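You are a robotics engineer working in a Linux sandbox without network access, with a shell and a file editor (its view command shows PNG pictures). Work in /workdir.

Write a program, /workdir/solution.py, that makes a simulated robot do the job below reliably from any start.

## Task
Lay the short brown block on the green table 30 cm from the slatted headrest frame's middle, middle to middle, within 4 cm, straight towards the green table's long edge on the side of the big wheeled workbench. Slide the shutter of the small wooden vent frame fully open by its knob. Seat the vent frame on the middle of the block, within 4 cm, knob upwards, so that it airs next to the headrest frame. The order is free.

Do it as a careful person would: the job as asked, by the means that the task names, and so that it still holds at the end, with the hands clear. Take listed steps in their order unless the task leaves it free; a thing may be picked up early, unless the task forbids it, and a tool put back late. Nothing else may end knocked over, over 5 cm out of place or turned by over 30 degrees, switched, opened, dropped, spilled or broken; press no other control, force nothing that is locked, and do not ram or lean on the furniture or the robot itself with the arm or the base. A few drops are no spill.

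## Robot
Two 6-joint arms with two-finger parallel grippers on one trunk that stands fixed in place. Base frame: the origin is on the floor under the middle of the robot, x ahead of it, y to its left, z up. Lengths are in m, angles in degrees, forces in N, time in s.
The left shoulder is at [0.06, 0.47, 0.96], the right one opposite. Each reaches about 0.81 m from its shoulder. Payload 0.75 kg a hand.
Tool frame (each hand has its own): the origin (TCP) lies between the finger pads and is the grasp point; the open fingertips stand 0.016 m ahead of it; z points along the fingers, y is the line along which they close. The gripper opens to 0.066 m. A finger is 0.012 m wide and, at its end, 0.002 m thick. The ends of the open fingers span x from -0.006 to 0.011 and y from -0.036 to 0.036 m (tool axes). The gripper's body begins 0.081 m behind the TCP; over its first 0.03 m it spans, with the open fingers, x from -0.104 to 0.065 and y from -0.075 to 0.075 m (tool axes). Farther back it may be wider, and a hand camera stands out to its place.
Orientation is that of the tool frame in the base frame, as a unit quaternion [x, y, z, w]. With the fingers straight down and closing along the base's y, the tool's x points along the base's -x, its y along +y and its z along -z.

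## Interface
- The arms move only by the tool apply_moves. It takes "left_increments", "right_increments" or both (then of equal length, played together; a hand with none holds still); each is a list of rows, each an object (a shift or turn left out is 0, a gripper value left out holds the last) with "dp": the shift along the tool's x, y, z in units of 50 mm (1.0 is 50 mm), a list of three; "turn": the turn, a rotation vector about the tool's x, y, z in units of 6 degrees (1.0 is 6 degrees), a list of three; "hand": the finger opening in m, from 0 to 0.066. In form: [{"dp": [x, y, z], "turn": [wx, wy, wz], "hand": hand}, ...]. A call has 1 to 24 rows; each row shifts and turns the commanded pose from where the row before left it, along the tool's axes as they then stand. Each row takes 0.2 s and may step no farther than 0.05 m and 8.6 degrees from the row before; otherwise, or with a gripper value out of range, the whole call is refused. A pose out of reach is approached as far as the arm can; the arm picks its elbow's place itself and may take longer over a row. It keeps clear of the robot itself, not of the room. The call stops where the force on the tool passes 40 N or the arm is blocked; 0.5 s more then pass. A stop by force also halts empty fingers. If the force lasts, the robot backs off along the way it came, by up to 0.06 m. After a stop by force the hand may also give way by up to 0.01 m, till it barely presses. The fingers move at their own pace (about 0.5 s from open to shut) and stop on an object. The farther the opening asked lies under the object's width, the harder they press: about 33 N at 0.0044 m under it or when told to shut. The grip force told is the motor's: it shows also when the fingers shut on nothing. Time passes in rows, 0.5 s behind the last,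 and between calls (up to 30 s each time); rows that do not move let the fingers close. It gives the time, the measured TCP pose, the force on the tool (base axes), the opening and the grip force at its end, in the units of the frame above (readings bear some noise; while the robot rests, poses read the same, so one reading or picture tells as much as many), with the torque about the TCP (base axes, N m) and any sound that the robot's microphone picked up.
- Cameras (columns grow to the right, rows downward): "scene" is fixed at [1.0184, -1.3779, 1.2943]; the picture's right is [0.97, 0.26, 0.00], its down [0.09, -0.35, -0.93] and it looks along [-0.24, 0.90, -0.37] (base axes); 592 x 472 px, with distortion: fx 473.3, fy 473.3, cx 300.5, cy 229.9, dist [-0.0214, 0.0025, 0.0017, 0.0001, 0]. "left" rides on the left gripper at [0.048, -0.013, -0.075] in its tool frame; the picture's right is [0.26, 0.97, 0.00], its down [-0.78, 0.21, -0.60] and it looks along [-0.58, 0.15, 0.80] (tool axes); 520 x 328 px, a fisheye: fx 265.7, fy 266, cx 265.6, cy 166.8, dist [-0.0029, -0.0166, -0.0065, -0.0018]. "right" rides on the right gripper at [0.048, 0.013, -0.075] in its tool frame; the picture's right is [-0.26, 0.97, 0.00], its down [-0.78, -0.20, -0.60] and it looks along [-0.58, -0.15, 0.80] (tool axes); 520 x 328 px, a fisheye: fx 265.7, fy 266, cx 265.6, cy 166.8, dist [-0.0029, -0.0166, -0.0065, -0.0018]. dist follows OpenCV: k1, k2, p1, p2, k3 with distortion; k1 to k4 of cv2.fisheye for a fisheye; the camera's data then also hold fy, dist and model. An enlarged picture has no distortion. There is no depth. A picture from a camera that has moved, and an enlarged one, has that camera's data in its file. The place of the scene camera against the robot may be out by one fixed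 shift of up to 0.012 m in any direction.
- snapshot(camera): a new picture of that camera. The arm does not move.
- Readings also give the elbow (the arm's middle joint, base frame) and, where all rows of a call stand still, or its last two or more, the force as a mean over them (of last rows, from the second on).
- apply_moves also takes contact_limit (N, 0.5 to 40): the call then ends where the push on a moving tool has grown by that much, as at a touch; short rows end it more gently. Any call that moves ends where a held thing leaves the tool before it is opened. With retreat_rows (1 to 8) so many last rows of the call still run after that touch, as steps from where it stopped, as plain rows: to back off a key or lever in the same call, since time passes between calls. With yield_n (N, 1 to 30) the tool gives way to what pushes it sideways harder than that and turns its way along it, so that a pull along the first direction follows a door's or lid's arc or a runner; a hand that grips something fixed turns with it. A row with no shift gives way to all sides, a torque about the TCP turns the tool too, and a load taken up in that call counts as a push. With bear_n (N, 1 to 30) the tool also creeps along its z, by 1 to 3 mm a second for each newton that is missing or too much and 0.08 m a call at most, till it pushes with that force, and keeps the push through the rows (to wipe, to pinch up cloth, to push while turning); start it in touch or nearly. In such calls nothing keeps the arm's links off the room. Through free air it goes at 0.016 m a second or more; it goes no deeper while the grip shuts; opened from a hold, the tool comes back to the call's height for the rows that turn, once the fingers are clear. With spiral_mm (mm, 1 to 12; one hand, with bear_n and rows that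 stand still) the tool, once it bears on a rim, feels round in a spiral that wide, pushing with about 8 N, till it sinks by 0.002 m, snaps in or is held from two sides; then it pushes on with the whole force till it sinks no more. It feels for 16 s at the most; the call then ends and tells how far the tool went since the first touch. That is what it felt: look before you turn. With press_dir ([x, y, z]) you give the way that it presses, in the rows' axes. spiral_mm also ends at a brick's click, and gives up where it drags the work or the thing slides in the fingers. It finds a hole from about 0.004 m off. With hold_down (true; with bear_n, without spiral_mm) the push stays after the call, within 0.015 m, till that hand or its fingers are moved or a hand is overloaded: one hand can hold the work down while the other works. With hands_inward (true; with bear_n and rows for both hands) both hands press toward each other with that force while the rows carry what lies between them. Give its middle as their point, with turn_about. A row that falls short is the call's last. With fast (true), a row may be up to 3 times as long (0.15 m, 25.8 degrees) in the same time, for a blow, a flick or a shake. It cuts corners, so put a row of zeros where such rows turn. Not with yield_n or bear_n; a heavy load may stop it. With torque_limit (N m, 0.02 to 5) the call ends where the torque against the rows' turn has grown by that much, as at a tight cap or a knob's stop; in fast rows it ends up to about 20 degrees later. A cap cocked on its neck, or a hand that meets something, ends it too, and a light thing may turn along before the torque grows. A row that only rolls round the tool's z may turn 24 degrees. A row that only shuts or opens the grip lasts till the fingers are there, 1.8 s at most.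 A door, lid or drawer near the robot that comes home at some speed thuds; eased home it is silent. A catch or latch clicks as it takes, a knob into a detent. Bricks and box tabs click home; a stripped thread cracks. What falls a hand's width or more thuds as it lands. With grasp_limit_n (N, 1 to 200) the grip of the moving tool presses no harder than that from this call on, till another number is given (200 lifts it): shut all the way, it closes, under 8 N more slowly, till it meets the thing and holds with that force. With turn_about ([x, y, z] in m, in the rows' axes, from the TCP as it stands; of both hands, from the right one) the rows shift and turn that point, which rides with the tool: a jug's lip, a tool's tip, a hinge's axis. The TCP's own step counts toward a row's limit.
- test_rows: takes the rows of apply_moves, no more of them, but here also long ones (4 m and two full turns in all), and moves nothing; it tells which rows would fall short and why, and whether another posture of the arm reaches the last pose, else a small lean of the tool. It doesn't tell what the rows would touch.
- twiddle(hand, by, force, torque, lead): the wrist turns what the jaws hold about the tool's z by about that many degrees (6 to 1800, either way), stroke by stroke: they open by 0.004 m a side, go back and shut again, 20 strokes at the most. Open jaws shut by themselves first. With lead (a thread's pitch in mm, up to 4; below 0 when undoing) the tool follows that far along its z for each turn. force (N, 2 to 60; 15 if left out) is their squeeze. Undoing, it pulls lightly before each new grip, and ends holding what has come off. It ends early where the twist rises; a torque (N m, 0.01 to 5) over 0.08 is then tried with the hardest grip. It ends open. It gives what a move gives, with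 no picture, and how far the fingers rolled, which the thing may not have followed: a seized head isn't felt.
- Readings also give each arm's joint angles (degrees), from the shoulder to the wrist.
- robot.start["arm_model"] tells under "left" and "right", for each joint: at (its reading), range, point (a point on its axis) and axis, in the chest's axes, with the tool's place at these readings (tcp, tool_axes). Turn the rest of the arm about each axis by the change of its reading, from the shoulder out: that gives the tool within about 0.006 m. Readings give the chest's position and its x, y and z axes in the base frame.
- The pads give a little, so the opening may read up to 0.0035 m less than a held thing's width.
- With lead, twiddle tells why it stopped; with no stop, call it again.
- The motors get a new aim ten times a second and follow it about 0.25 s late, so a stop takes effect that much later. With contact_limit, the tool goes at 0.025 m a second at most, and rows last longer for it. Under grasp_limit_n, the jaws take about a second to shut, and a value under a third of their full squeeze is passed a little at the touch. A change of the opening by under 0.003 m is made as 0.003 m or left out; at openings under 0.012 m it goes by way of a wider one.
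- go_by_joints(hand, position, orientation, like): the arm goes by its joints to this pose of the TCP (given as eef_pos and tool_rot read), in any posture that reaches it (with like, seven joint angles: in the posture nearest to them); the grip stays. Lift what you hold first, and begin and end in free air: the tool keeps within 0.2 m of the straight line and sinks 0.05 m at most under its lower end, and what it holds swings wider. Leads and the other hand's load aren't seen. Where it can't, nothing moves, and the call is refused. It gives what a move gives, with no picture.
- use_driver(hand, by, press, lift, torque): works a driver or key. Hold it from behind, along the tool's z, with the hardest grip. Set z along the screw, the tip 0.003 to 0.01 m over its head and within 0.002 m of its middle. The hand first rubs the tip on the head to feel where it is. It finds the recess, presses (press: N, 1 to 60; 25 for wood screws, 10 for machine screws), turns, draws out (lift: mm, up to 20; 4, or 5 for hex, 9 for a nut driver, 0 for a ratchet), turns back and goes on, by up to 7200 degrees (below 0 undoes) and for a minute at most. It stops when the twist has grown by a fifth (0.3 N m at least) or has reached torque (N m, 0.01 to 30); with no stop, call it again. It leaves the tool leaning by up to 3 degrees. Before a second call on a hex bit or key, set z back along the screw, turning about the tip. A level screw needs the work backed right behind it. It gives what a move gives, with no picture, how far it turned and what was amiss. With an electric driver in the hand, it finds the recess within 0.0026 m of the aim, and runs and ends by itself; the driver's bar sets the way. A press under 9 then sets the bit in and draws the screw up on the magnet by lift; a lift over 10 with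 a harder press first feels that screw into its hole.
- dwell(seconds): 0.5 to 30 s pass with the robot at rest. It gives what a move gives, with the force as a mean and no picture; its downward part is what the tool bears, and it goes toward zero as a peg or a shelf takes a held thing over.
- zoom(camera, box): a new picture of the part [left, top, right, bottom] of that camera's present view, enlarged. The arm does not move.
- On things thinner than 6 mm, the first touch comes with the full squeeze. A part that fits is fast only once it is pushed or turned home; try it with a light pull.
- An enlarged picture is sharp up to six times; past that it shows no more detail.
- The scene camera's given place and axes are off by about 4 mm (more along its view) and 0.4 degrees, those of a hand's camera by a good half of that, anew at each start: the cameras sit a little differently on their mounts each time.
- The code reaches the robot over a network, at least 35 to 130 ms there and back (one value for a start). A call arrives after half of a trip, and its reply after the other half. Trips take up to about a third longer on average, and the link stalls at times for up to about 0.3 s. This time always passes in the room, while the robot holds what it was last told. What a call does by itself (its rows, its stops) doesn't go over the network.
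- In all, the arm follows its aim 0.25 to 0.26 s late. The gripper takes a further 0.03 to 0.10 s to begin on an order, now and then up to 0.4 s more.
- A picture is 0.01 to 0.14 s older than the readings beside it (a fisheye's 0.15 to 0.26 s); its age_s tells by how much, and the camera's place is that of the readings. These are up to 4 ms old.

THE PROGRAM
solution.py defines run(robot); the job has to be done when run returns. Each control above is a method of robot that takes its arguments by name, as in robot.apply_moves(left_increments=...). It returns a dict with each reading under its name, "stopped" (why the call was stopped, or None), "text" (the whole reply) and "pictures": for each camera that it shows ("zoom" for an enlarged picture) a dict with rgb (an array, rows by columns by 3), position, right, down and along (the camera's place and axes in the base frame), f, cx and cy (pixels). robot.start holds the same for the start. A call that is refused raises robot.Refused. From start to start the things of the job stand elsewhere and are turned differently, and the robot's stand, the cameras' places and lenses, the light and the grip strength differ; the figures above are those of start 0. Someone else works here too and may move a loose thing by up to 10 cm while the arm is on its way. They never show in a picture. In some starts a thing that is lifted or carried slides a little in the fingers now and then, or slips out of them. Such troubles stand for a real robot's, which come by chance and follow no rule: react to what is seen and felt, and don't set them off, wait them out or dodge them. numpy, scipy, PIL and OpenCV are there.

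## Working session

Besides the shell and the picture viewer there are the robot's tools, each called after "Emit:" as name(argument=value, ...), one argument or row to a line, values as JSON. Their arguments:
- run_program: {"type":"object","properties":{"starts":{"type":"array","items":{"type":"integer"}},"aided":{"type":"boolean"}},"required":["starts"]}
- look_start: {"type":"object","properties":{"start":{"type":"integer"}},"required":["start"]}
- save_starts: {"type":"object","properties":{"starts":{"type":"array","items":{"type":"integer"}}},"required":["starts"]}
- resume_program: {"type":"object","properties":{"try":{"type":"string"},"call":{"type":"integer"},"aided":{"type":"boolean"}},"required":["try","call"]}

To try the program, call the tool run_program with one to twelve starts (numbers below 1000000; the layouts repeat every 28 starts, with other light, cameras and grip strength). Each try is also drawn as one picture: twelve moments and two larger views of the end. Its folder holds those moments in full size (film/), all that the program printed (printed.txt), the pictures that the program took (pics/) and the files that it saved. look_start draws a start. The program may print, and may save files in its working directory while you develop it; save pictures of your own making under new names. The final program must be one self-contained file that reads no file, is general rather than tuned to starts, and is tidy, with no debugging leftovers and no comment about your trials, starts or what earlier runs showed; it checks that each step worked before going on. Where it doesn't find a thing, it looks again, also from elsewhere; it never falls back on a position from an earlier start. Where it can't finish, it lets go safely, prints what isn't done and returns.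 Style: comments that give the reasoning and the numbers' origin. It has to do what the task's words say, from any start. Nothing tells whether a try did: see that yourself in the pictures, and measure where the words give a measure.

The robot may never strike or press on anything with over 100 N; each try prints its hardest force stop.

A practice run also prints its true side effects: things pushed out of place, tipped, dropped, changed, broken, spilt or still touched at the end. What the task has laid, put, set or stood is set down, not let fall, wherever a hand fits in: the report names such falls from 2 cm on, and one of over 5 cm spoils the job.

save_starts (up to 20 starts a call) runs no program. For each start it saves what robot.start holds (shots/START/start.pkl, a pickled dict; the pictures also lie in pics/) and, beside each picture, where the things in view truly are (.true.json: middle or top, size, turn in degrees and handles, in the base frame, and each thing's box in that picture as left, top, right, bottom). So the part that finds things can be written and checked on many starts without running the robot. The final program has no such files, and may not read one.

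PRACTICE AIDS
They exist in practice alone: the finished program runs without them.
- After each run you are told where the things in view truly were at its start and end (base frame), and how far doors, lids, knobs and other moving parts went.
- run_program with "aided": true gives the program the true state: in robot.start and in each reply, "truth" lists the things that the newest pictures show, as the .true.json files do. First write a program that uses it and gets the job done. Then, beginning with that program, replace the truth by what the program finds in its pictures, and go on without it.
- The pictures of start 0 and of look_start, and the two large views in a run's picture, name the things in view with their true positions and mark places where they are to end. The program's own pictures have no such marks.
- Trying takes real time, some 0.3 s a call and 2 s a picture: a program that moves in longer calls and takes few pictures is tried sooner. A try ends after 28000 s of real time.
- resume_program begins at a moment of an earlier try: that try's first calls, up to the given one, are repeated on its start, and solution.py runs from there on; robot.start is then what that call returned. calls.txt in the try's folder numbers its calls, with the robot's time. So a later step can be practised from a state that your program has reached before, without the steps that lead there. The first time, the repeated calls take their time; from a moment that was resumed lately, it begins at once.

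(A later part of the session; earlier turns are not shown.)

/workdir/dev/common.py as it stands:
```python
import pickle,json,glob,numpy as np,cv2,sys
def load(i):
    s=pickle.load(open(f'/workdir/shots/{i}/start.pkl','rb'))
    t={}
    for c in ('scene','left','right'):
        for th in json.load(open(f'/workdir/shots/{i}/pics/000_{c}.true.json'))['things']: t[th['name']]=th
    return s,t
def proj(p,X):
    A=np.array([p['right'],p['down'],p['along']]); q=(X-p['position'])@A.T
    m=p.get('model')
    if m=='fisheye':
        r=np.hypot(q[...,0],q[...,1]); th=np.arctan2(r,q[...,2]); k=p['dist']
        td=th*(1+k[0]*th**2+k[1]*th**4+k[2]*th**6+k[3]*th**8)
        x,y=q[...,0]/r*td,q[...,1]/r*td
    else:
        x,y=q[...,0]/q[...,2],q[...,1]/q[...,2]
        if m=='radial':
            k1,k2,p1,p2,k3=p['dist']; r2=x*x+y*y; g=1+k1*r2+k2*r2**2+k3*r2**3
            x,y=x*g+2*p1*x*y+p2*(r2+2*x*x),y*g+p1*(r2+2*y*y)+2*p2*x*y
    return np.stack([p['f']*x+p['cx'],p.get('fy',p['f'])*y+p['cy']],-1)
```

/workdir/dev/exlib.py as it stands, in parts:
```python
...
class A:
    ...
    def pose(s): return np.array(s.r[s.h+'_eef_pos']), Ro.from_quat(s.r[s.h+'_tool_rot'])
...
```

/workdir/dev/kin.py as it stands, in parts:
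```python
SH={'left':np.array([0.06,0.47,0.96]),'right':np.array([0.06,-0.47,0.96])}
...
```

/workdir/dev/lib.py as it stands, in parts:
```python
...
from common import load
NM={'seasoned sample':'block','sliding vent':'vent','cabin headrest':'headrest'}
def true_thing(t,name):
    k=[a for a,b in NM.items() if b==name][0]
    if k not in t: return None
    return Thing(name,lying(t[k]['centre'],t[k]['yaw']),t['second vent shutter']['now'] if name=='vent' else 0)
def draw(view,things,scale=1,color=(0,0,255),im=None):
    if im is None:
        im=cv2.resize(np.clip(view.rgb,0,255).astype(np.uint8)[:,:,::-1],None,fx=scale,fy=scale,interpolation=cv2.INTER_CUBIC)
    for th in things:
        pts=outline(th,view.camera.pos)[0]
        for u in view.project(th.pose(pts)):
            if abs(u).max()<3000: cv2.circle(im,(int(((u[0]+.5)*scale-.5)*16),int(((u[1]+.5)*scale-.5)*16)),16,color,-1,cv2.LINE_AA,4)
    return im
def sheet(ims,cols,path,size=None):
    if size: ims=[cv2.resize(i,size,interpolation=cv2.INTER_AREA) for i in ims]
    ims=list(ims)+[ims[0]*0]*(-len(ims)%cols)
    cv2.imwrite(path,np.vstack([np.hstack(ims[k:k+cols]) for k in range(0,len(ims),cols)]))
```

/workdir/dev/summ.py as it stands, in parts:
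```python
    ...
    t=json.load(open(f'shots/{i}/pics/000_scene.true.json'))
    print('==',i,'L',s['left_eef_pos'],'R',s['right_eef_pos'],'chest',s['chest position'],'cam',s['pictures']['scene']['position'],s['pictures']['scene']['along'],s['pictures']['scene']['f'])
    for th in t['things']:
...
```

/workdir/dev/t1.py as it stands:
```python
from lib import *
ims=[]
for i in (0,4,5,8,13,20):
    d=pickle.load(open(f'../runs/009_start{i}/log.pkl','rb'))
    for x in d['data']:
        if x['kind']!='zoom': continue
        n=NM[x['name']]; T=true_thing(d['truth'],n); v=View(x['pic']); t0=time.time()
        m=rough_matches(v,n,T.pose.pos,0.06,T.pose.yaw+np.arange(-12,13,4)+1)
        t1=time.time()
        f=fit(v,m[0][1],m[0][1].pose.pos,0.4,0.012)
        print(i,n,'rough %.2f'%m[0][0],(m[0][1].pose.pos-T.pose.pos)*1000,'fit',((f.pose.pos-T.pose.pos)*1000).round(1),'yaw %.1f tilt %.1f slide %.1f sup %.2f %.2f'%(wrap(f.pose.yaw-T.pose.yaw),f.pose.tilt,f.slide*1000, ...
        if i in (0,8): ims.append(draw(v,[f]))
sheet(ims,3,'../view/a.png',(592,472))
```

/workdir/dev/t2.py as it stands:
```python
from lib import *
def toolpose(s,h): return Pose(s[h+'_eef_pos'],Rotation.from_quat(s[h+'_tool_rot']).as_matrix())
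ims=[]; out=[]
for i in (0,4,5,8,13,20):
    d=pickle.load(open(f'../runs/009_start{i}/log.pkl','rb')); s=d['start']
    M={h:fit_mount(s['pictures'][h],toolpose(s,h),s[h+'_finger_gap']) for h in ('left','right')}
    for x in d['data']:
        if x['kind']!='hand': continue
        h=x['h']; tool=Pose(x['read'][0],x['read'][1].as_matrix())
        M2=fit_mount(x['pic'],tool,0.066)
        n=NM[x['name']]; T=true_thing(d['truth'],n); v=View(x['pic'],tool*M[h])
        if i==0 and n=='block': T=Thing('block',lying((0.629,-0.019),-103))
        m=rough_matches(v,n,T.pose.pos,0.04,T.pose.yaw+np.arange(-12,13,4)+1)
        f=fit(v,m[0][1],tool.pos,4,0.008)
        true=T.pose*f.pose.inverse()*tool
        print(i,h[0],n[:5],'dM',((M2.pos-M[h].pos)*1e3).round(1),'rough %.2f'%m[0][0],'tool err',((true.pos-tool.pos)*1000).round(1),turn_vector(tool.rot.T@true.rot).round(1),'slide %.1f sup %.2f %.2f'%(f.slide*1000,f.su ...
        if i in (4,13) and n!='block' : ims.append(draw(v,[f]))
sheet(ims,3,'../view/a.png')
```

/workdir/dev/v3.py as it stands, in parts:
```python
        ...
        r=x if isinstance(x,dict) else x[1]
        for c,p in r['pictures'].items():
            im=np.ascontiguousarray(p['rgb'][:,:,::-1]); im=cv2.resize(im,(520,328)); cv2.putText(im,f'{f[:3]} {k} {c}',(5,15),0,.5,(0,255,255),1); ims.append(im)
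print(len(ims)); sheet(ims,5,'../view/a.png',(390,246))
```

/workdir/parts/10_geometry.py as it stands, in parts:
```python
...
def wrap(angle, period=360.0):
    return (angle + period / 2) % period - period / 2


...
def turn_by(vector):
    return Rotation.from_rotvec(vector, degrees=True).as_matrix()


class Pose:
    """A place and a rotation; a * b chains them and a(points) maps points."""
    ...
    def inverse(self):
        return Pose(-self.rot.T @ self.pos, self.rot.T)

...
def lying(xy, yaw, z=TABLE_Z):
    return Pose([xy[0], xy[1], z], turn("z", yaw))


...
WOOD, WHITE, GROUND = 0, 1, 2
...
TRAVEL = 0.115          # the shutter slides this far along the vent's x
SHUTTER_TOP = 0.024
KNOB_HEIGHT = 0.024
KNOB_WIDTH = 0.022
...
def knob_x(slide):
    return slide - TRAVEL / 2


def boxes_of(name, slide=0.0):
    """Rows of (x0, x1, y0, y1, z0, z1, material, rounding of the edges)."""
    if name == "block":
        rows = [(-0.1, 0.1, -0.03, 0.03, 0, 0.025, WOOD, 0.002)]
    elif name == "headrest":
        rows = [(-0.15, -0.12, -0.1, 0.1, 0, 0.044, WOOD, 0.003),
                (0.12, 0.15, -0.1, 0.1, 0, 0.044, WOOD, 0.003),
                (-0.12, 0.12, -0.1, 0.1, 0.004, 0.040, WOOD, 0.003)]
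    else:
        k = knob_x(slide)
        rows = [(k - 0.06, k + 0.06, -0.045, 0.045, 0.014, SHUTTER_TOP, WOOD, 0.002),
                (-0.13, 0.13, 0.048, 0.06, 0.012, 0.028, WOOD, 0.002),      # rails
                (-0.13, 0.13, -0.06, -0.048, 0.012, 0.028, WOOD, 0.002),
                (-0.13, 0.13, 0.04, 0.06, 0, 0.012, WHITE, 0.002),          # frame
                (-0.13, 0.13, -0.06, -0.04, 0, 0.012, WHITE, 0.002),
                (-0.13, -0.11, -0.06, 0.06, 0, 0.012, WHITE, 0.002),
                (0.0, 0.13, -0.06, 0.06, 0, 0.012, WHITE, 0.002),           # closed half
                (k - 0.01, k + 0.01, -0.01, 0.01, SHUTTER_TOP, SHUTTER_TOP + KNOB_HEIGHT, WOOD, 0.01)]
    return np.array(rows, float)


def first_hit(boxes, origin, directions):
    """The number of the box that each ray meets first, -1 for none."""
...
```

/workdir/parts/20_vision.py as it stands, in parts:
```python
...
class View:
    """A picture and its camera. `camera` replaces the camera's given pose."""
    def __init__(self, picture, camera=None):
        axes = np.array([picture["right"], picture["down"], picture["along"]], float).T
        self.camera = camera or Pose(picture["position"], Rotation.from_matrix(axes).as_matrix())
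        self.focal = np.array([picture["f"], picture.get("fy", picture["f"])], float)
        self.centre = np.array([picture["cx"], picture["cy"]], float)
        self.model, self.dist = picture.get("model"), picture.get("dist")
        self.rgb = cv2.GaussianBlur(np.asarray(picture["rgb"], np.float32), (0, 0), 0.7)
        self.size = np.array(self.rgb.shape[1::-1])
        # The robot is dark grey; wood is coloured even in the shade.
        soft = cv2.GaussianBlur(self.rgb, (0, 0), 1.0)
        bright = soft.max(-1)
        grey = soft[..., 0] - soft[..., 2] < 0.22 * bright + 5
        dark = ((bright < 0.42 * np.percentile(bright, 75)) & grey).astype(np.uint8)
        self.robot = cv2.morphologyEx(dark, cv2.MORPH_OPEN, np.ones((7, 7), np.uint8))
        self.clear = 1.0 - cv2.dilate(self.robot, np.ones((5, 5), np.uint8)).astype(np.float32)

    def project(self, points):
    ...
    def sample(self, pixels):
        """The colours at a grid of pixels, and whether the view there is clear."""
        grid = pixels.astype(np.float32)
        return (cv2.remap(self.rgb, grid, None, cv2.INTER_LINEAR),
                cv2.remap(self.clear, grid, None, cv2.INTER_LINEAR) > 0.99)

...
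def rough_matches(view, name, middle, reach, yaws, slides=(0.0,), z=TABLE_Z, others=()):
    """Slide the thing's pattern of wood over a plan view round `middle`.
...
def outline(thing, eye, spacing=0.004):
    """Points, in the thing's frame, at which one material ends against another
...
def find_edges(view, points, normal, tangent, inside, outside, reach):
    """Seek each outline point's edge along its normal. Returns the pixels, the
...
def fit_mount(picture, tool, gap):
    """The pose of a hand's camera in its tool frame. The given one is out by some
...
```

View /workdir/view/a.png

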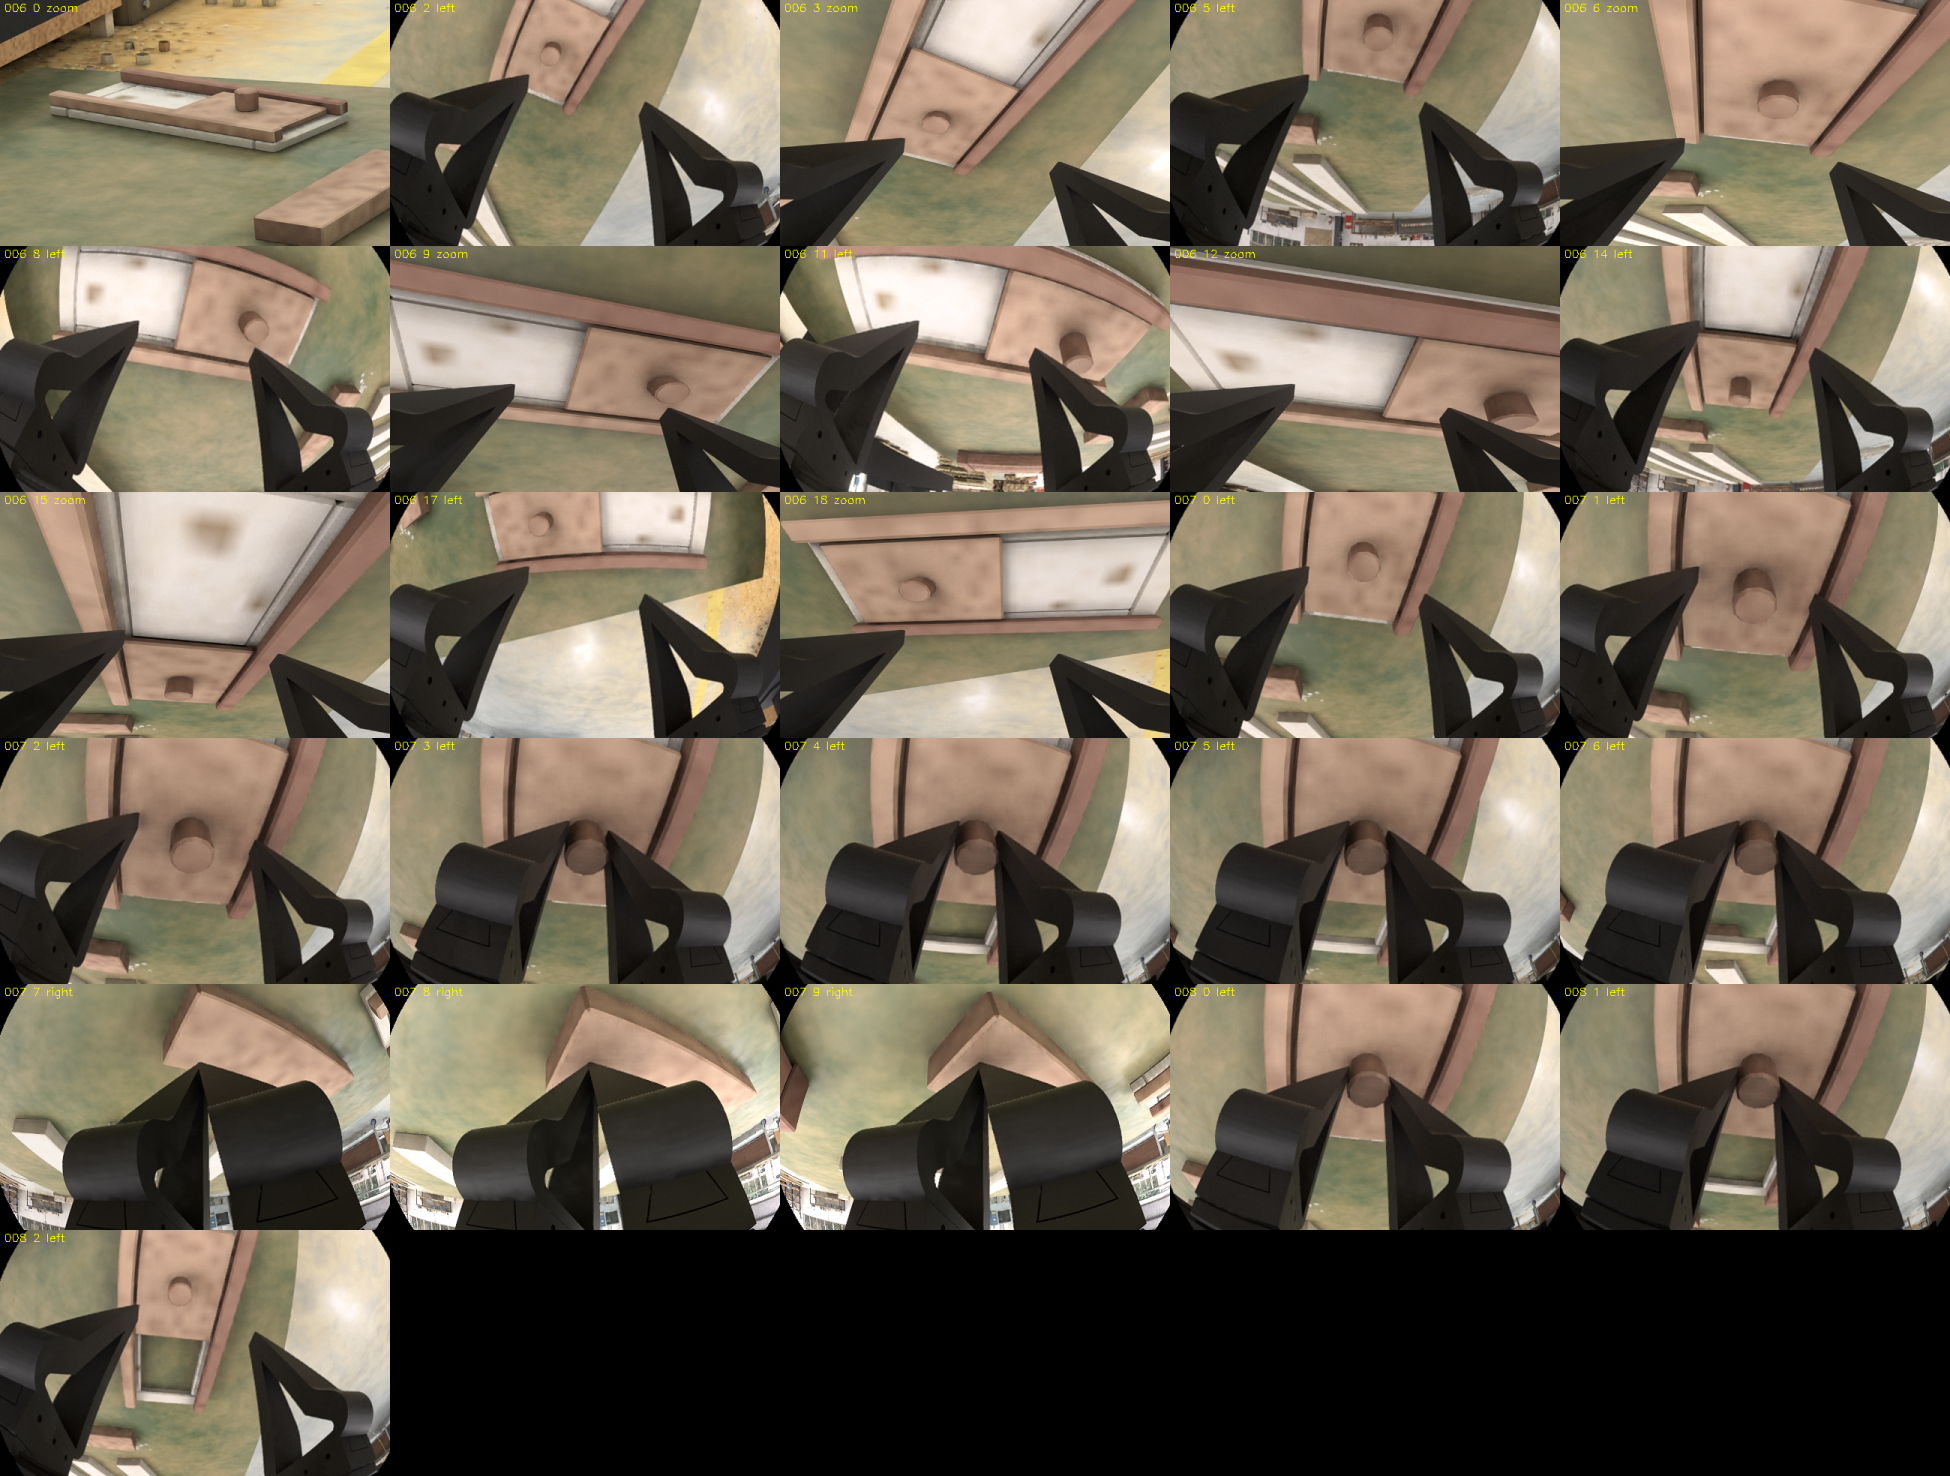

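```bash
cd /workdir/dev; cat > ventfit.py <<'E'
import lib
from lib import *
def toolpose(s,h): return Pose(s[h+'_eef_pos'],Rotation.from_quat(s[h+'_tool_rot']).as_matrix())
obs=[]
for i in (0,4,5,8,13,20):
    d=pickle.load(open(f'../runs/009_start{i}/log.pkl','rb')); s=d['start']
    M={h:fit_mount(s['pictures'][h],toolpose(s,h),s[h+'_finger_gap']) for h in ('left','right')}
    for x in d['data']:
        if x['kind']=='finger' or x['name']!='sliding vent': continue
        T=true_thing(d['truth'],'vent')
        if x['kind']=='hand':
            tool=Pose(x['read'][0],x['read'][1].as_matrix()); v=View(x['pic'],tool*M[x['h']]); piv,lean=tool.pos,3
        else: v=View(x['pic']); piv,lean=T.pose.pos,0.5
        obs.append(dict(v=v,T=T,piv=piv,lean=lean))
s,t=load(0); T=true_thing(t,'vent')
for x in pickle.load(open('../runs/006_start0/log.pkl','rb')):
    for c,p in x['pictures'].items():
        if c=='left' or (c=='zoom' and p['position'][2]<1.2): obs.append(dict(v=View(p),T=T,piv=np.array(x['left_eef_pos']),lean=3))
names='rin rz sl sw st sb fz rtop rout rlen'.split()
S=np.array([.046,.012,.06,.043,.024,.014,.012,.028,.06,.13]); S0=S.copy()
def B(S,slide):
    rin,rz,sl,sw,st,sb,fz,rt,ro,rl=S; k=knob_x(slide); r=0.002
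    return np.array([(k-sl,k+sl,-sw,sw,sb,st,WOOD,r),(-rl,rl,rin,ro,rz,rt,WOOD,r),(-rl,rl,-ro,-rin,rz,rt,WOOD,r),
      (-.13,.13,.04,.06,0,fz,WHITE,r),(-.13,.13,-.06,-.04,0,fz,WHITE,r),(-.13,-.11,-.06,.06,0,fz,WHITE,r),(0,.13,-.06,.06,0,fz,WHITE,r),(k-.01,k+.01,-.01,.01,.024,.048,WOOD,.01)])
lib.boxes_of=lambda n,slide=0:B(S,slide)
for o in obs:
    m=rough_matches(o['v'],'vent',o['T'].pose.pos,0.03,o['T'].pose.yaw+np.arange(-12,13,4)+1)
    o['f']=fit(o['v'],m[0][1],o['piv'],o['lean'],0.008); o['f'].slide=0
def dS(points,number):
    b=B(S,0); J=np.zeros((len(points),3,len(S)))
    dB=np.stack([(B(S+e*1e-4,0)-b)/1e-4 for e in np.eye(len(S))],-1)
    for ax in range(3):
        lo,hi=b[number,2*ax],b[number,2*ax+1]; u=((points[:,ax]-lo)/(hi-lo)>0.5)[:,None]
        J[:,ax]=np.where(u,dB[number,2*ax+1],dB[number,2*ax])
    return J
for it,reach in enumerate((.004,.004,.003,.003,.002,.002,.002,.002)):
    n=len(S)+6*len(obs); H=np.zeros((n,n)); g=np.zeros(n); R=[]
    for k,o in enumerate(obs):
        v,f=o['v'],o['f']; pts,nr,tg,ins,outs,rides=outline(f,v.camera.pos); eye=f.pose.inverse()(v.camera.pos)
        num=first_hit(f.boxes,eye,pts-0.002*nr-eye)
        sc=v.focal[0]/np.linalg.norm(f.pose.pos-v.camera.pos)
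        px,ac,off,st,sh=find_edges(v,f.pose(pts),nr@f.pose.rot.T,tg@f.pose.rot.T,ins,outs,int(np.clip(reach*sc,3,40)))
        G=np.stack([((v.project(f.pose(pts+1e-5*e))-px)*ac).sum(-1)/1e-5 for e in np.eye(3)],-1)
        G[abs(G).max(1)>1e5]=0
        J=np.hstack([np.einsum('na,nas->ns',G,dS(pts,num)),G,np.cross(pts,G)])
        w=(st>.4)*st/(1+(off/(1+reach*sc/4))**2)**2*np.where(ins==WHITE,.4,1)/max(1,sc/1500)**2
        ix=np.r_[:len(S),len(S)+6*k:len(S)+6*k+6]; H[np.ix_(ix,ix)]+=J.T@(w[:,None]*J); g[ix]+=J.T@(w*off)
        R.append(np.median(abs(off[st>.4]))); o['sup']=(sh&(st>.4)&(abs(off)<1.5)).sum()/sh.sum()
    pw=np.r_[np.array([1,1,1,1,1,1,1,30,30,30])/0.002,np.tile([1/.01]*3+[1/.05]*3,len(obs))]; g[:len(S)]+=pw[:len(S)]**2*(S0-S)
    x=np.linalg.solve(H+np.diag(pw**2),g); S+=x[:len(S)]
    for k,o in enumerate(obs):
        d=x[len(S)+6*k:][:6]; o['f'].pose=o['f'].pose*Pose(d[:3],turn_by(np.degrees(d[3:])))
    print(dict(zip(names,(S*1e3).round(1))).values().__repr__().replace('np.float64',''),np.mean(R).round(2),np.mean([o['sup'] for o in obs]).round(2))
print(names); print(np.sqrt(np.diag(np.linalg.inv(H+np.diag(pw**2))))[:len(S)]*1e3)
sheet([cv2.resize(draw(o['v'],[o['f']],2),(936,590)) for o in [obs[j] for j in (0,9,-1,-3,-5,-7)]],2,'../view/a.png')
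E
python3 ventfit.py
```

```text
Traceback (most recent call last):
  File "/workdir/dev/ventfit.py", line 18, in <module>
    if c=='left' or (c=='zoom' and p['position'][2]<1.2): obs.append(dict(v=View(p),T=T,piv=np.array(x['left_eef_pos']),lean=3))
                                                                                                     ~^^^^^^^^^^^^^^^^
KeyError: 'left_eef_pos'
```

View /workdir/view/a.png

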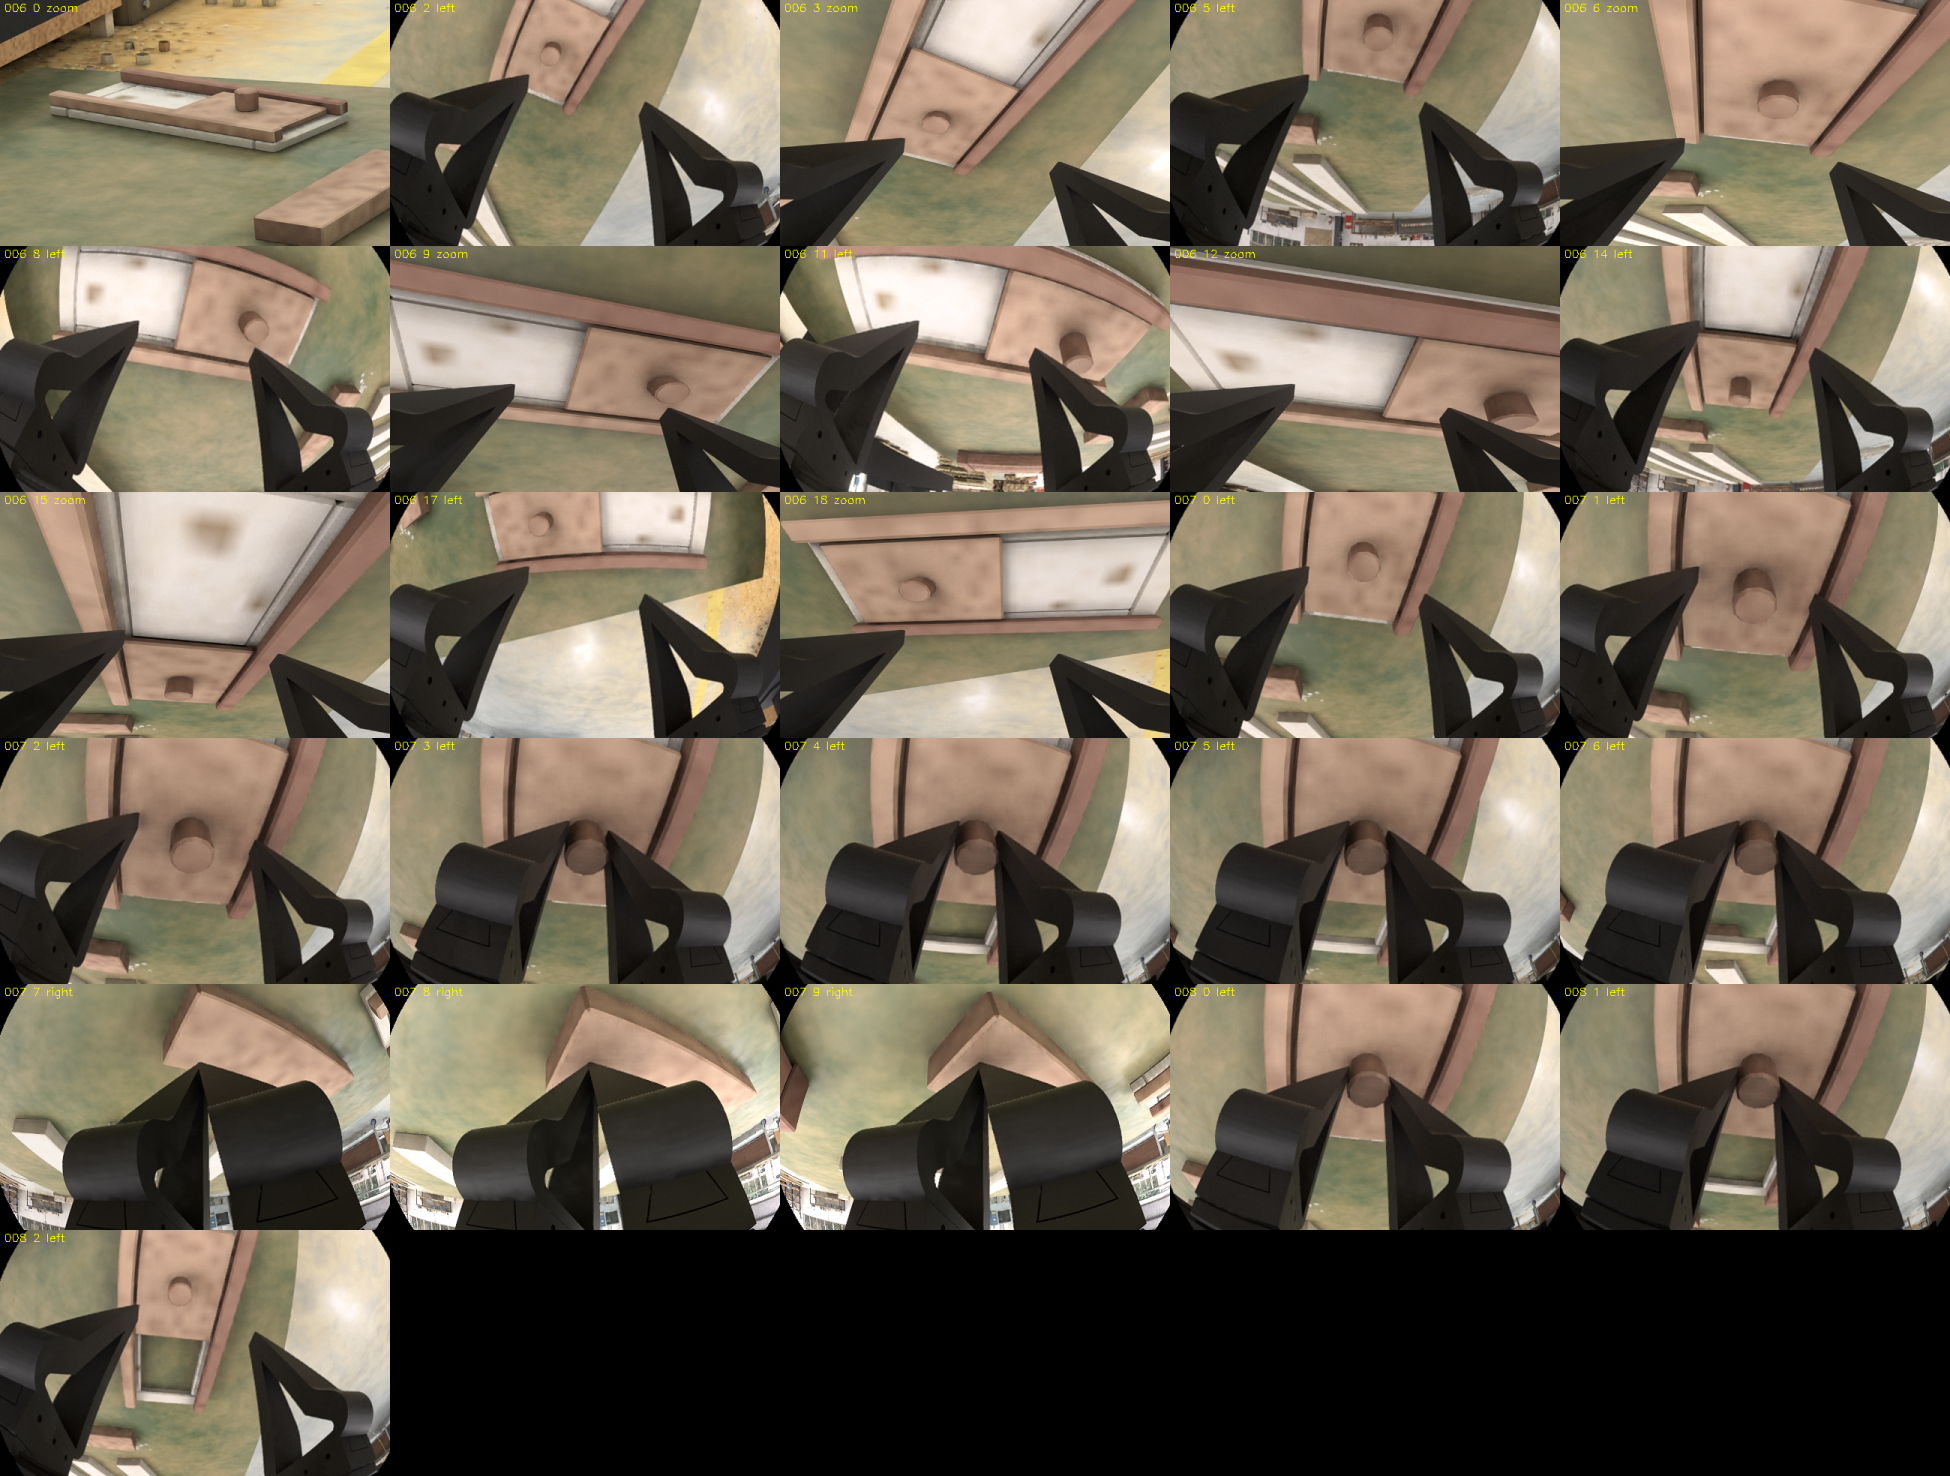

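```bash
cd /workdir/dev; sed -i "s/piv=np.array(x\['left_eef_pos'\])/piv=np.array(p['position'])+0.09*np.array(p['along'])/" ventfit.py; python3 ventfit.py
```

```text
dict_values([(44.8), (12.0), (60.0), (44.0), (22.6), (12.7), (12.0), (27.8), (60.0), (130.0)]) 0.48 0.79
dict_values([(44.3), (12.1), (60.0), (42.1), (22.1), (12.2), (12.0), (27.7), (60.0), (130.0)]) 0.19 0.95
dict_values([(44.2), (12.2), (60.0), (42.5), (22.0), (12.2), (12.0), (27.7), (60.0), (130.0)]) 0.15 0.95
dict_values([(44.2), (12.3), (60.0), (42.0), (21.9), (12.2), (12.0), (27.7), (60.0), (130.0)]) 0.15 0.99
dict_values([(44.2), (12.3), (60.0), (42.1), (21.9), (12.2), (12.1), (27.7), (60.0), (130.0)]) 0.14 0.96
dict_values([(44.1), (12.3), (60.0), (42.0), (21.9), (12.2), (12.1), (27.7), (60.0), (130.0)]) 0.14 0.98
dict_values([(44.1), (12.3), (60.0), (42.1), (21.9), (12.2), (12.1), (27.7), (60.0), (130.0)]) 0.14 0.96
dict_values([(44.1), (12.3), (60.0), (42.2), (21.9), (12.2), (12.1), (27.7), (60.0), (130.0)]) 0.14 0.98
['rin', 'rz', 'sl', 'sw', 'st', 'sb', 'fz', 'rtop', 'rout', 'rlen']
[0.034 0.063 0.083 0.207 0.124 0.124 0.152 0.054 0.036 0.055]
```

```bash
cd /workdir; python3 - <<'E'
import json
for t in json.load(open('shots/0/pics/000_scene.true.json'))['things']: print(t)
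E
python3 - <<'E'
import re
p='/workdir/parts/10_geometry.py'; s=open(p).read()
s=s.replace("(k - 0.06, k + 0.06, -0.045, 0.045, 0.014, SHUTTER_TOP, WOOD, 0.002)","(k - 0.06, k + 0.06, -0.0425, 0.0425, 0.012, SHUTTER_TOP, WOOD, 0.002)")
s=s.replace("0.048, 0.06, 0.012","0.044, 0.06, 0.012").replace("-0.06, -0.048, 0.012","-0.06, -0.044, 0.012").replace("SHUTTER_TOP = 0.024","SHUTTER_TOP = 0.022").replace("KNOB_HEIGHT = 0.024","KNOB_HEIGHT = 0.026")
open(p,'w').write(s)
E
cd dev; python3 t2.py | grep vent | cut -c1-130; python3 t1.py | cut -c1-140
```

```text
{'name': 'seasoned sample', 'centre': [0.603, -0.086, 0.712], 'size': [0.2, 0.06, 0.025], 'yaw': -101.0, 'tilt': 0, 'foot_top_z': [0.7, 0.725], 'box': [260, 228, 307, 261]}
{'name': 'green steel table', 'top': [0.874, -0.225, 0.7], 'size': [1.0, 0.8], 'yaw': 180.0}
{'name': 'second vent shutter', 'centre': [0.443, 0.12, 0.719], 'handles': [[0.443, 0.12, 0.736]], 'moves': 'slides', 'axis': [-0.96, 0.28, 0.0], 'now': 0.0, 'shut_open': [0.0, 0.115], 'box': [240, 208, 279, 222]}
{'name': 'sliding vent', 'centre': [0.387, 0.137, 0.714], 'size': [0.26, 0.12, 0.028], 'yaw': 164.0, 'tilt': 0, 'foot_top_z': [0.7, 0.728], 'box': [208, 202, 284, 230]}
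{'name': 'cabin headrest', 'centre': [0.393, -0.456, 0.722], 'size': [0.3, 0.2, 0.044], 'yaw': 180.0, 'tilt': 0, 'foot_top_z': [0.7, 0.744], 'box': [83, 259, 233, 325]}
0 l vent dM [ 0.1  0.2 -0.2] rough 0.75 tool err [ 0.4  2.  -3.7] [-3.7  0.1  3.2] slide 0.6 sup 1.00 0.79 [-43.   8. 113.  -2.  5
0 l vent dM [ 0.1  0.1 -0.2] rough 0.67 tool err [ 4.2 -0.2 -1.5] [-3.2 -0.7  3.6] slide -1.3 sup 1.00 0.68 [-49.  18. 108.   4.  
0 l vent dM [ 0.1  0.1 -0.2] rough 0.64 tool err [ 2.9  0.  -1.5] [-2.8 -2.1  3.5] slide -0.5 sup 0.99 0.68 [-51.  27. 102.   2.  
0 l vent dM [ 0.2  0.2 -0.3] rough 0.64 tool err [ 0.8 -4.7 -1.3] [-1.9 -1.4  4.7] slide -0.3 sup 1.00 0.74 [-56.  24. 116.  19.  
0 l vent dM [ 0.1  0.1 -0.2] rough 0.60 tool err [-8.7 -7.1 -3.7] [1.  1.5 5.1] slide -0.1 sup 1.00 0.67 [-36.  21. 129. -69.  16.
4 l vent dM [ 0.3  0.  -0.6] rough 0.57 tool err [-5.2 -9.7  6.5] [ 3.5 -2.7 -4.8] slide -1.6 sup 1.00 0.76 [-44. -11. 137.   2.  
4 l vent dM [ 0.3  0.1 -0.7] rough 0.50 tool err [-0.8 -4.   7.1] [-0.4 -4.7 -4.6] slide -1.4 sup 1.00 0.72 [-38.  10. 124.  -2.  
4 l vent dM [ 0.9 -1.2 -3.2] rough 0.52 tool err [-4.2 -9.8  3. ] [ 3.6 -2.  -4.8] slide -1.1 sup 1.00 0.59 [-42.  22. 112.   5.  
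4 l vent dM [ 0.2 -0.  -0.7] rough 0.47 tool err [ -2.2 -10.4   3.4] [ 0.8 -3.7 -4.4] slide -2.5 sup 1.00 0.55 [-40.  25. 109.   2
4 l vent dM [ 0.3 -0.  -0.7] rough 0.47 tool err [-2.5 -7.6  2.8] [ 2.  -4.2 -4.7] slide -0.8 sup 1.00 0.65 [-38.  25. 113.  -0.  
5 l vent dM [0.  0.2 0.1] rough 0.76 tool err [-6.9 -3.3  1.3] [-0.1 -0.6 -3.3] slide 1.6 sup 0.99 0.82 [-56.  -5. 134.  22.  25. 
5 l vent dM [0.2 0.3 0.5] rough 0.69 tool err [-1.3 -1.   1.5] [ 0.5 -1.4 -2.5] slide 0.0 sup 1.00 0.81 [-43.  28.  92.  -1.  55. 
5 l vent dM [ 0.1  0.3 -0.4] rough 0.72 tool err [-1.5  1.1  1.9] [ 0.7  1.  -2.7] slide -0.7 sup 1.00 0.73 [-56.  26. 109.  22.  
5 l vent dM [-0.1  0.3  0.2] rough 0.61 tool err [-0.9  0.3  2. ] [ 0.2 -1.2 -2.8] slide 0.2 sup 1.00 0.65 [-41.  28. 103.  -4.  3
5 l vent dM [-0.   0.1  0.3] rough 0.66 tool err [2.4 8.2 1.4] [-1.6 -0.1 -3.2] slide -0.4 sup 0.98 0.79 [-35.  25. 124. -72.  18.
8 l vent dM [ 0.   0.2 -0. ] rough 0.66 tool err [3.8 0.6 0.6] [-1.3 -1.4  3.4] slide 2.4 sup 0.99 0.67 [-51.  34.  72.   0.  67. 
8 l vent dM [-0.1  0.2 -0. ] rough 0.62 tool err [ 0.2 -9.6  1.9] [-2.2 -1.5  4.1] slide -0.8 sup 1.00 0.65 [-55.  34.  81.   6.  
8 l vent dM [0.  0.4 0. ] rough 0.56 tool err [  0.4 -10.3   0.7] [-2.5 -1.3  4. ] slide -1.8 sup 0.98 0.58 [-53.  44.  72.   4.  
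8 l vent dM [0.2 0.2 0.1] rough 0.53 tool err [ -5.2 -13.9   1.4] [-1.1 -1.6  5.3] slide -1.3 sup 0.92 0.66 [-54.  35.  98.  19.  
8 l vent dM [ 0.   0.2 -0.1] rough 0.60 tool err [-2.3 -8.9 -0.9] [-2.  -0.7  4.6] slide -1.0 sup 0.99 0.60 [-48.  39.  87. -12.  
13 l vent dM [ 0.3 -0.3 -0.7] rough 0.71 tool err [-4.4 -2.2  1.6] [-1.3 -1.  -2.5] slide 0.4 sup 1.00 0.78 [-43.  10. 110.  -9.  
13 l vent dM [ 0.4 -0.1 -0.6] rough 0.64 tool err [1.5 0.2 2.3] [-0.3 -1.3 -2.5] slide -0.8 sup 0.99 0.70 [-38.  13. 122. -29.  21
13 l vent dM [ 0.3  0.1 -0.7] rough 0.60 tool err [-0.7 -2.2  2.5] [-0.1 -0.9 -2.4] slide -0.8 sup 1.00 0.64 [-44.  25. 108.  -3. 
13 l vent dM [ 0.4 -0.1 -0.7] rough 0.54 tool err [-0.8 -3.6  1.5] [-0.  -1.  -2.4] slide -1.0 sup 1.00 0.53 [-48.  34.  92.  -2. 
13 l vent dM [ 0.5 -0.  -0.4] rough 0.54 tool err [-0.3 -0.9  2.1] [-0.7 -1.  -2.6] slide -0.3 sup 0.99 0.60 [-41.  29. 112. -27. 
20 l vent dM [ 0.3 -0.2 -0.7] rough 0.67 tool err [2.3 3.4 2.9] [-0.  -2.8 -0.2] slide -0.2 sup 1.00 0.76 [-20.  -3. 126. -15.  42
20 l vent dM [ 0.3 -0.2 -0.9] rough 0.63 tool err [2.5 4.7 2.8] [-0.7 -0.5 -0.9] slide -0.3 sup 0.97 0.70 [-24.  -0. 142. -31.  11
20 l vent dM [ 0.5 -0.1 -0.7] rough 0.59 tool err [ 0.1 -0.4  1.1] [ 1.3  0.6 -0.4] slide -0.8 sup 0.97 0.63 [-37.  21. 113.   1. 
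20 l vent dM [ 0.4 -0.1 -0.8] rough 0.54 tool err [0.6 0.4 1.4] [ 1.7 -0.4 -0.6] slide -0.7 sup 0.94 0.61 [-37.  21. 120.  -2.  36
20 l vent dM [ 0.5 -0.1 -0.9] rough 0.50 tool err [2.8 3.9 1.7] [ 0.7 -0.7 -1.2] slide -1.0 sup 0.88 0.61 [-35.  17. 133.  -6.  11
0 block rough 0.92 [16. 12.  0.] fit [17.8  7.1  1.5] yaw -0.1 tilt 0.2 slide 0.0 sup 1.00 1.00 0.04 0.02
0 vent rough 0.87 [16.  8.  0.] fit [14.8 14.7 -3.2] yaw -0.2 tilt 0.5 slide -0.4 sup 1.00 1.00 0.12 0.04
0 headrest rough 0.94 [16.  8.  0.] fit [17.   7.7 -0.2] yaw 0.2 tilt 0.3 slide 0.0 sup 0.92 0.98 0.09 0.02
4 block rough 0.86 [ 20. -32.   0.] fit [ 3.8  3.  13.4] yaw -0.4 tilt 0.2 slide 0.0 sup 1.00 1.00 0.03 0.01
4 vent rough 0.87 [  8. -20.   0.] fit [ 1.9  0.2 10.8] yaw 0.3 tilt 0.2 slide -0.2 sup 0.98 1.00 0.12 0.04
4 headrest rough 0.68 [ 16. -44.   0.] fit [ 4.9  1.  14.1] yaw 0.4 tilt 0.3 slide 0.0 sup 0.97 0.87 0.12 0.04
5 block rough 0.92 [-20.   8.   0.] fit [-6.6 16.2  8. ] yaw 0.5 tilt 0.3 slide 0.0 sup 0.96 1.00 0.05 0.02
5 vent rough 0.88 [-28.   8.   0.] fit [-8.1 16.6 10.2] yaw 0.1 tilt 0.3 slide -0.4 sup 1.00 1.00 0.14 0.04
5 headrest rough 0.87 [-20.   4.   0.] fit [-7.8 13.4  7.1] yaw -0.3 tilt 0.7 slide 0.0 sup 0.90 0.94 0.09 0.03
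8 block rough 0.78 [ 4. 16.  0.] fit [ 0.3  9.6 -4.1] yaw 0.7 tilt 0.2 slide 0.0 sup 0.95 1.00 0.03 0.01
8 vent rough 0.82 [ 0. 20.  0.] fit [-1.5  3.7 -5. ] yaw 0.3 tilt 0.2 slide 0.7 sup 0.97 1.00 0.13 0.06
8 headrest rough 0.89 [ 4. 32.  0.] fit [ 0.8 13.4 -5.7] yaw -0.1 tilt 0.2 slide 0.0 sup 0.95 1.00 0.11 0.04
13 block rough 0.94 [-12.   8.   0.] fit [-8.8  3.   3.4] yaw 0.5 tilt 0.1 slide 0.0 sup 1.00 1.00 0.04 0.03
13 vent rough 0.86 [-16.  12.   0.] fit [-13.4   8.9   1.6] yaw -0.2 tilt 0.1 slide -0.9 sup 1.00 1.00 0.17 0.08
13 headrest rough 0.94 [-12.   8.   0.] fit [-5.7  0.7  5. ] yaw 0.3 tilt 0.1 slide 0.0 sup 0.95 1.00 0.13 0.05
20 block rough 0.72 [-36.  12.   0.] fit [ 4.7 -1.9 12.8] yaw 0.2 tilt 0.1 slide 0.0 sup 0.85 1.00 0.04 0.01
20 vent rough 0.60 [-48.  20.   0.] fit [-12.2   5.5   9. ] yaw 0.2 tilt 0.3 slide 2.7 sup 0.79 0.87 0.12 0.04
20 headrest rough 0.85 [-44.   0.   0.] fit [ 4.8 -2.7 10.7] yaw 0.1 tilt 0.3 slide 0.0 sup 0.95 1.00 0.08 0.02
```

```bash
cd /workdir/dev; cat > v4.py <<'E'
from lib import *
ims=[]
for i in range(28):
    s,t=load(i); v=View(s['pictures']['scene']); tb=t['green steel table']; P=lying(tb['top'],tb['yaw']+180,0.72)
    x,y=np.meshgrid(np.arange(-.9,.9,.005),np.arange(.7,-.7,-.005))
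    rgb,_=v.sample(v.project(P(np.stack([x,y,0*x],-1)))); im=np.ascontiguousarray(rgb.astype(np.uint8)[:,:,::-1])
    cv2.putText(im,str(i),(5,20),0,.7,(0,0,255),2)
    for sh in (.47,-.47):
        u=P.inverse()([.06,sh,0]); cv2.circle(im,(int((u[0]+.9)/.005),int((.7-u[1])/.005)),5,(255,0,0),-1)
    ims.append(im)
    f=lambda n: P.inverse()(t[n]['centre'])[:2] if n in t else None
    k=np.array(t['second vent shutter']['centre']); SH=np.array([[.06,.47],[.06,-.47]])
    print(i,tb['top'][:2],tb['size'],tb['yaw'],'head',f('cabin headrest'),'vent',f('sliding vent'),'%4.0f'%wrap(t['sliding vent']['yaw']-tb['yaw']),'block',f('seasoned sample'),'%4.0f'%wrap(t['seasoned sample']['yaw']-tb['yaw'],180),'knob d',np.linalg.norm(SH-k[:2],axis=1).round(2))
sheet(ims,5,'../view/a.png')
E
python3 v4.py
```

```text
0 [0.874, -0.225] [1.0, 0.8] 180.0 head [-0.481 -0.231] vent [-0.487  0.362]  -16 block [-0.271  0.139]   79 knob d [0.52 0.7 ]
1 [0.874, -0.225] [1.0, 0.8] 180.0 head [-0.387 -0.202] vent [-0.464  0.339]  -10 block [-0.281  0.124]  -63 knob d [0.55 0.7 ]
2 [0.775, 0.424] [1.0, 0.8] -90.0 head None vent [-0.474  0.459]    0 block [-0.283  0.153]  -14 knob d [0.53 0.54]
3 [0.874, -0.225] [1.0, 0.8] 180.0 head [-0.386 -0.291] vent [-0.489  0.273]   68 block [-0.247  0.048]  -45 knob d [0.51 0.67]
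4 [0.874, -0.225] [1.0, 0.8] 180.0 head [-0.417 -0.116] vent [-0.474  0.409]    0 block [-0.256  0.123]   17 knob d [0.49 0.77]
5 [0.874, -0.225] [1.0, 0.8] -180.0 head [-0.422 -0.205] vent [-0.452  0.342]   41 block [-0.252  0.078]  -13 knob d [0.51 0.75]
6 [0.874, -0.225] [1.0, 0.8] 180.0 head [-0.441 -0.367] vent [-0.484  0.227]   48 block [-0.361 -0.019]   16 knob d [0.56 0.63]
7 [0.874, -0.225] [1.0, 0.8] -180.0 head [-0.336 -0.069] vent [-0.457  0.406]    0 block [-0.379  0.16 ]    4 knob d [0.51 0.77]
8 [0.874, -0.225] [1.0, 0.8] 180.0 head [-0.409 -0.375] vent [-0.448  0.226]  -68 block [-0.354 -0.011]  -30 knob d [0.65 0.57]Traceback (most recent call last):
  File "/workdir/dev/v4.py", line 4, in <module>
    s,t=load(i); v=View(s['pictures']['scene']); tb=t['green steel table']; P=lying(tb['top'],tb['yaw']+180,0.72)
                                                    ~^^^^^^^^^^^^^^^^^^^^^
KeyError: 'green steel table'
```

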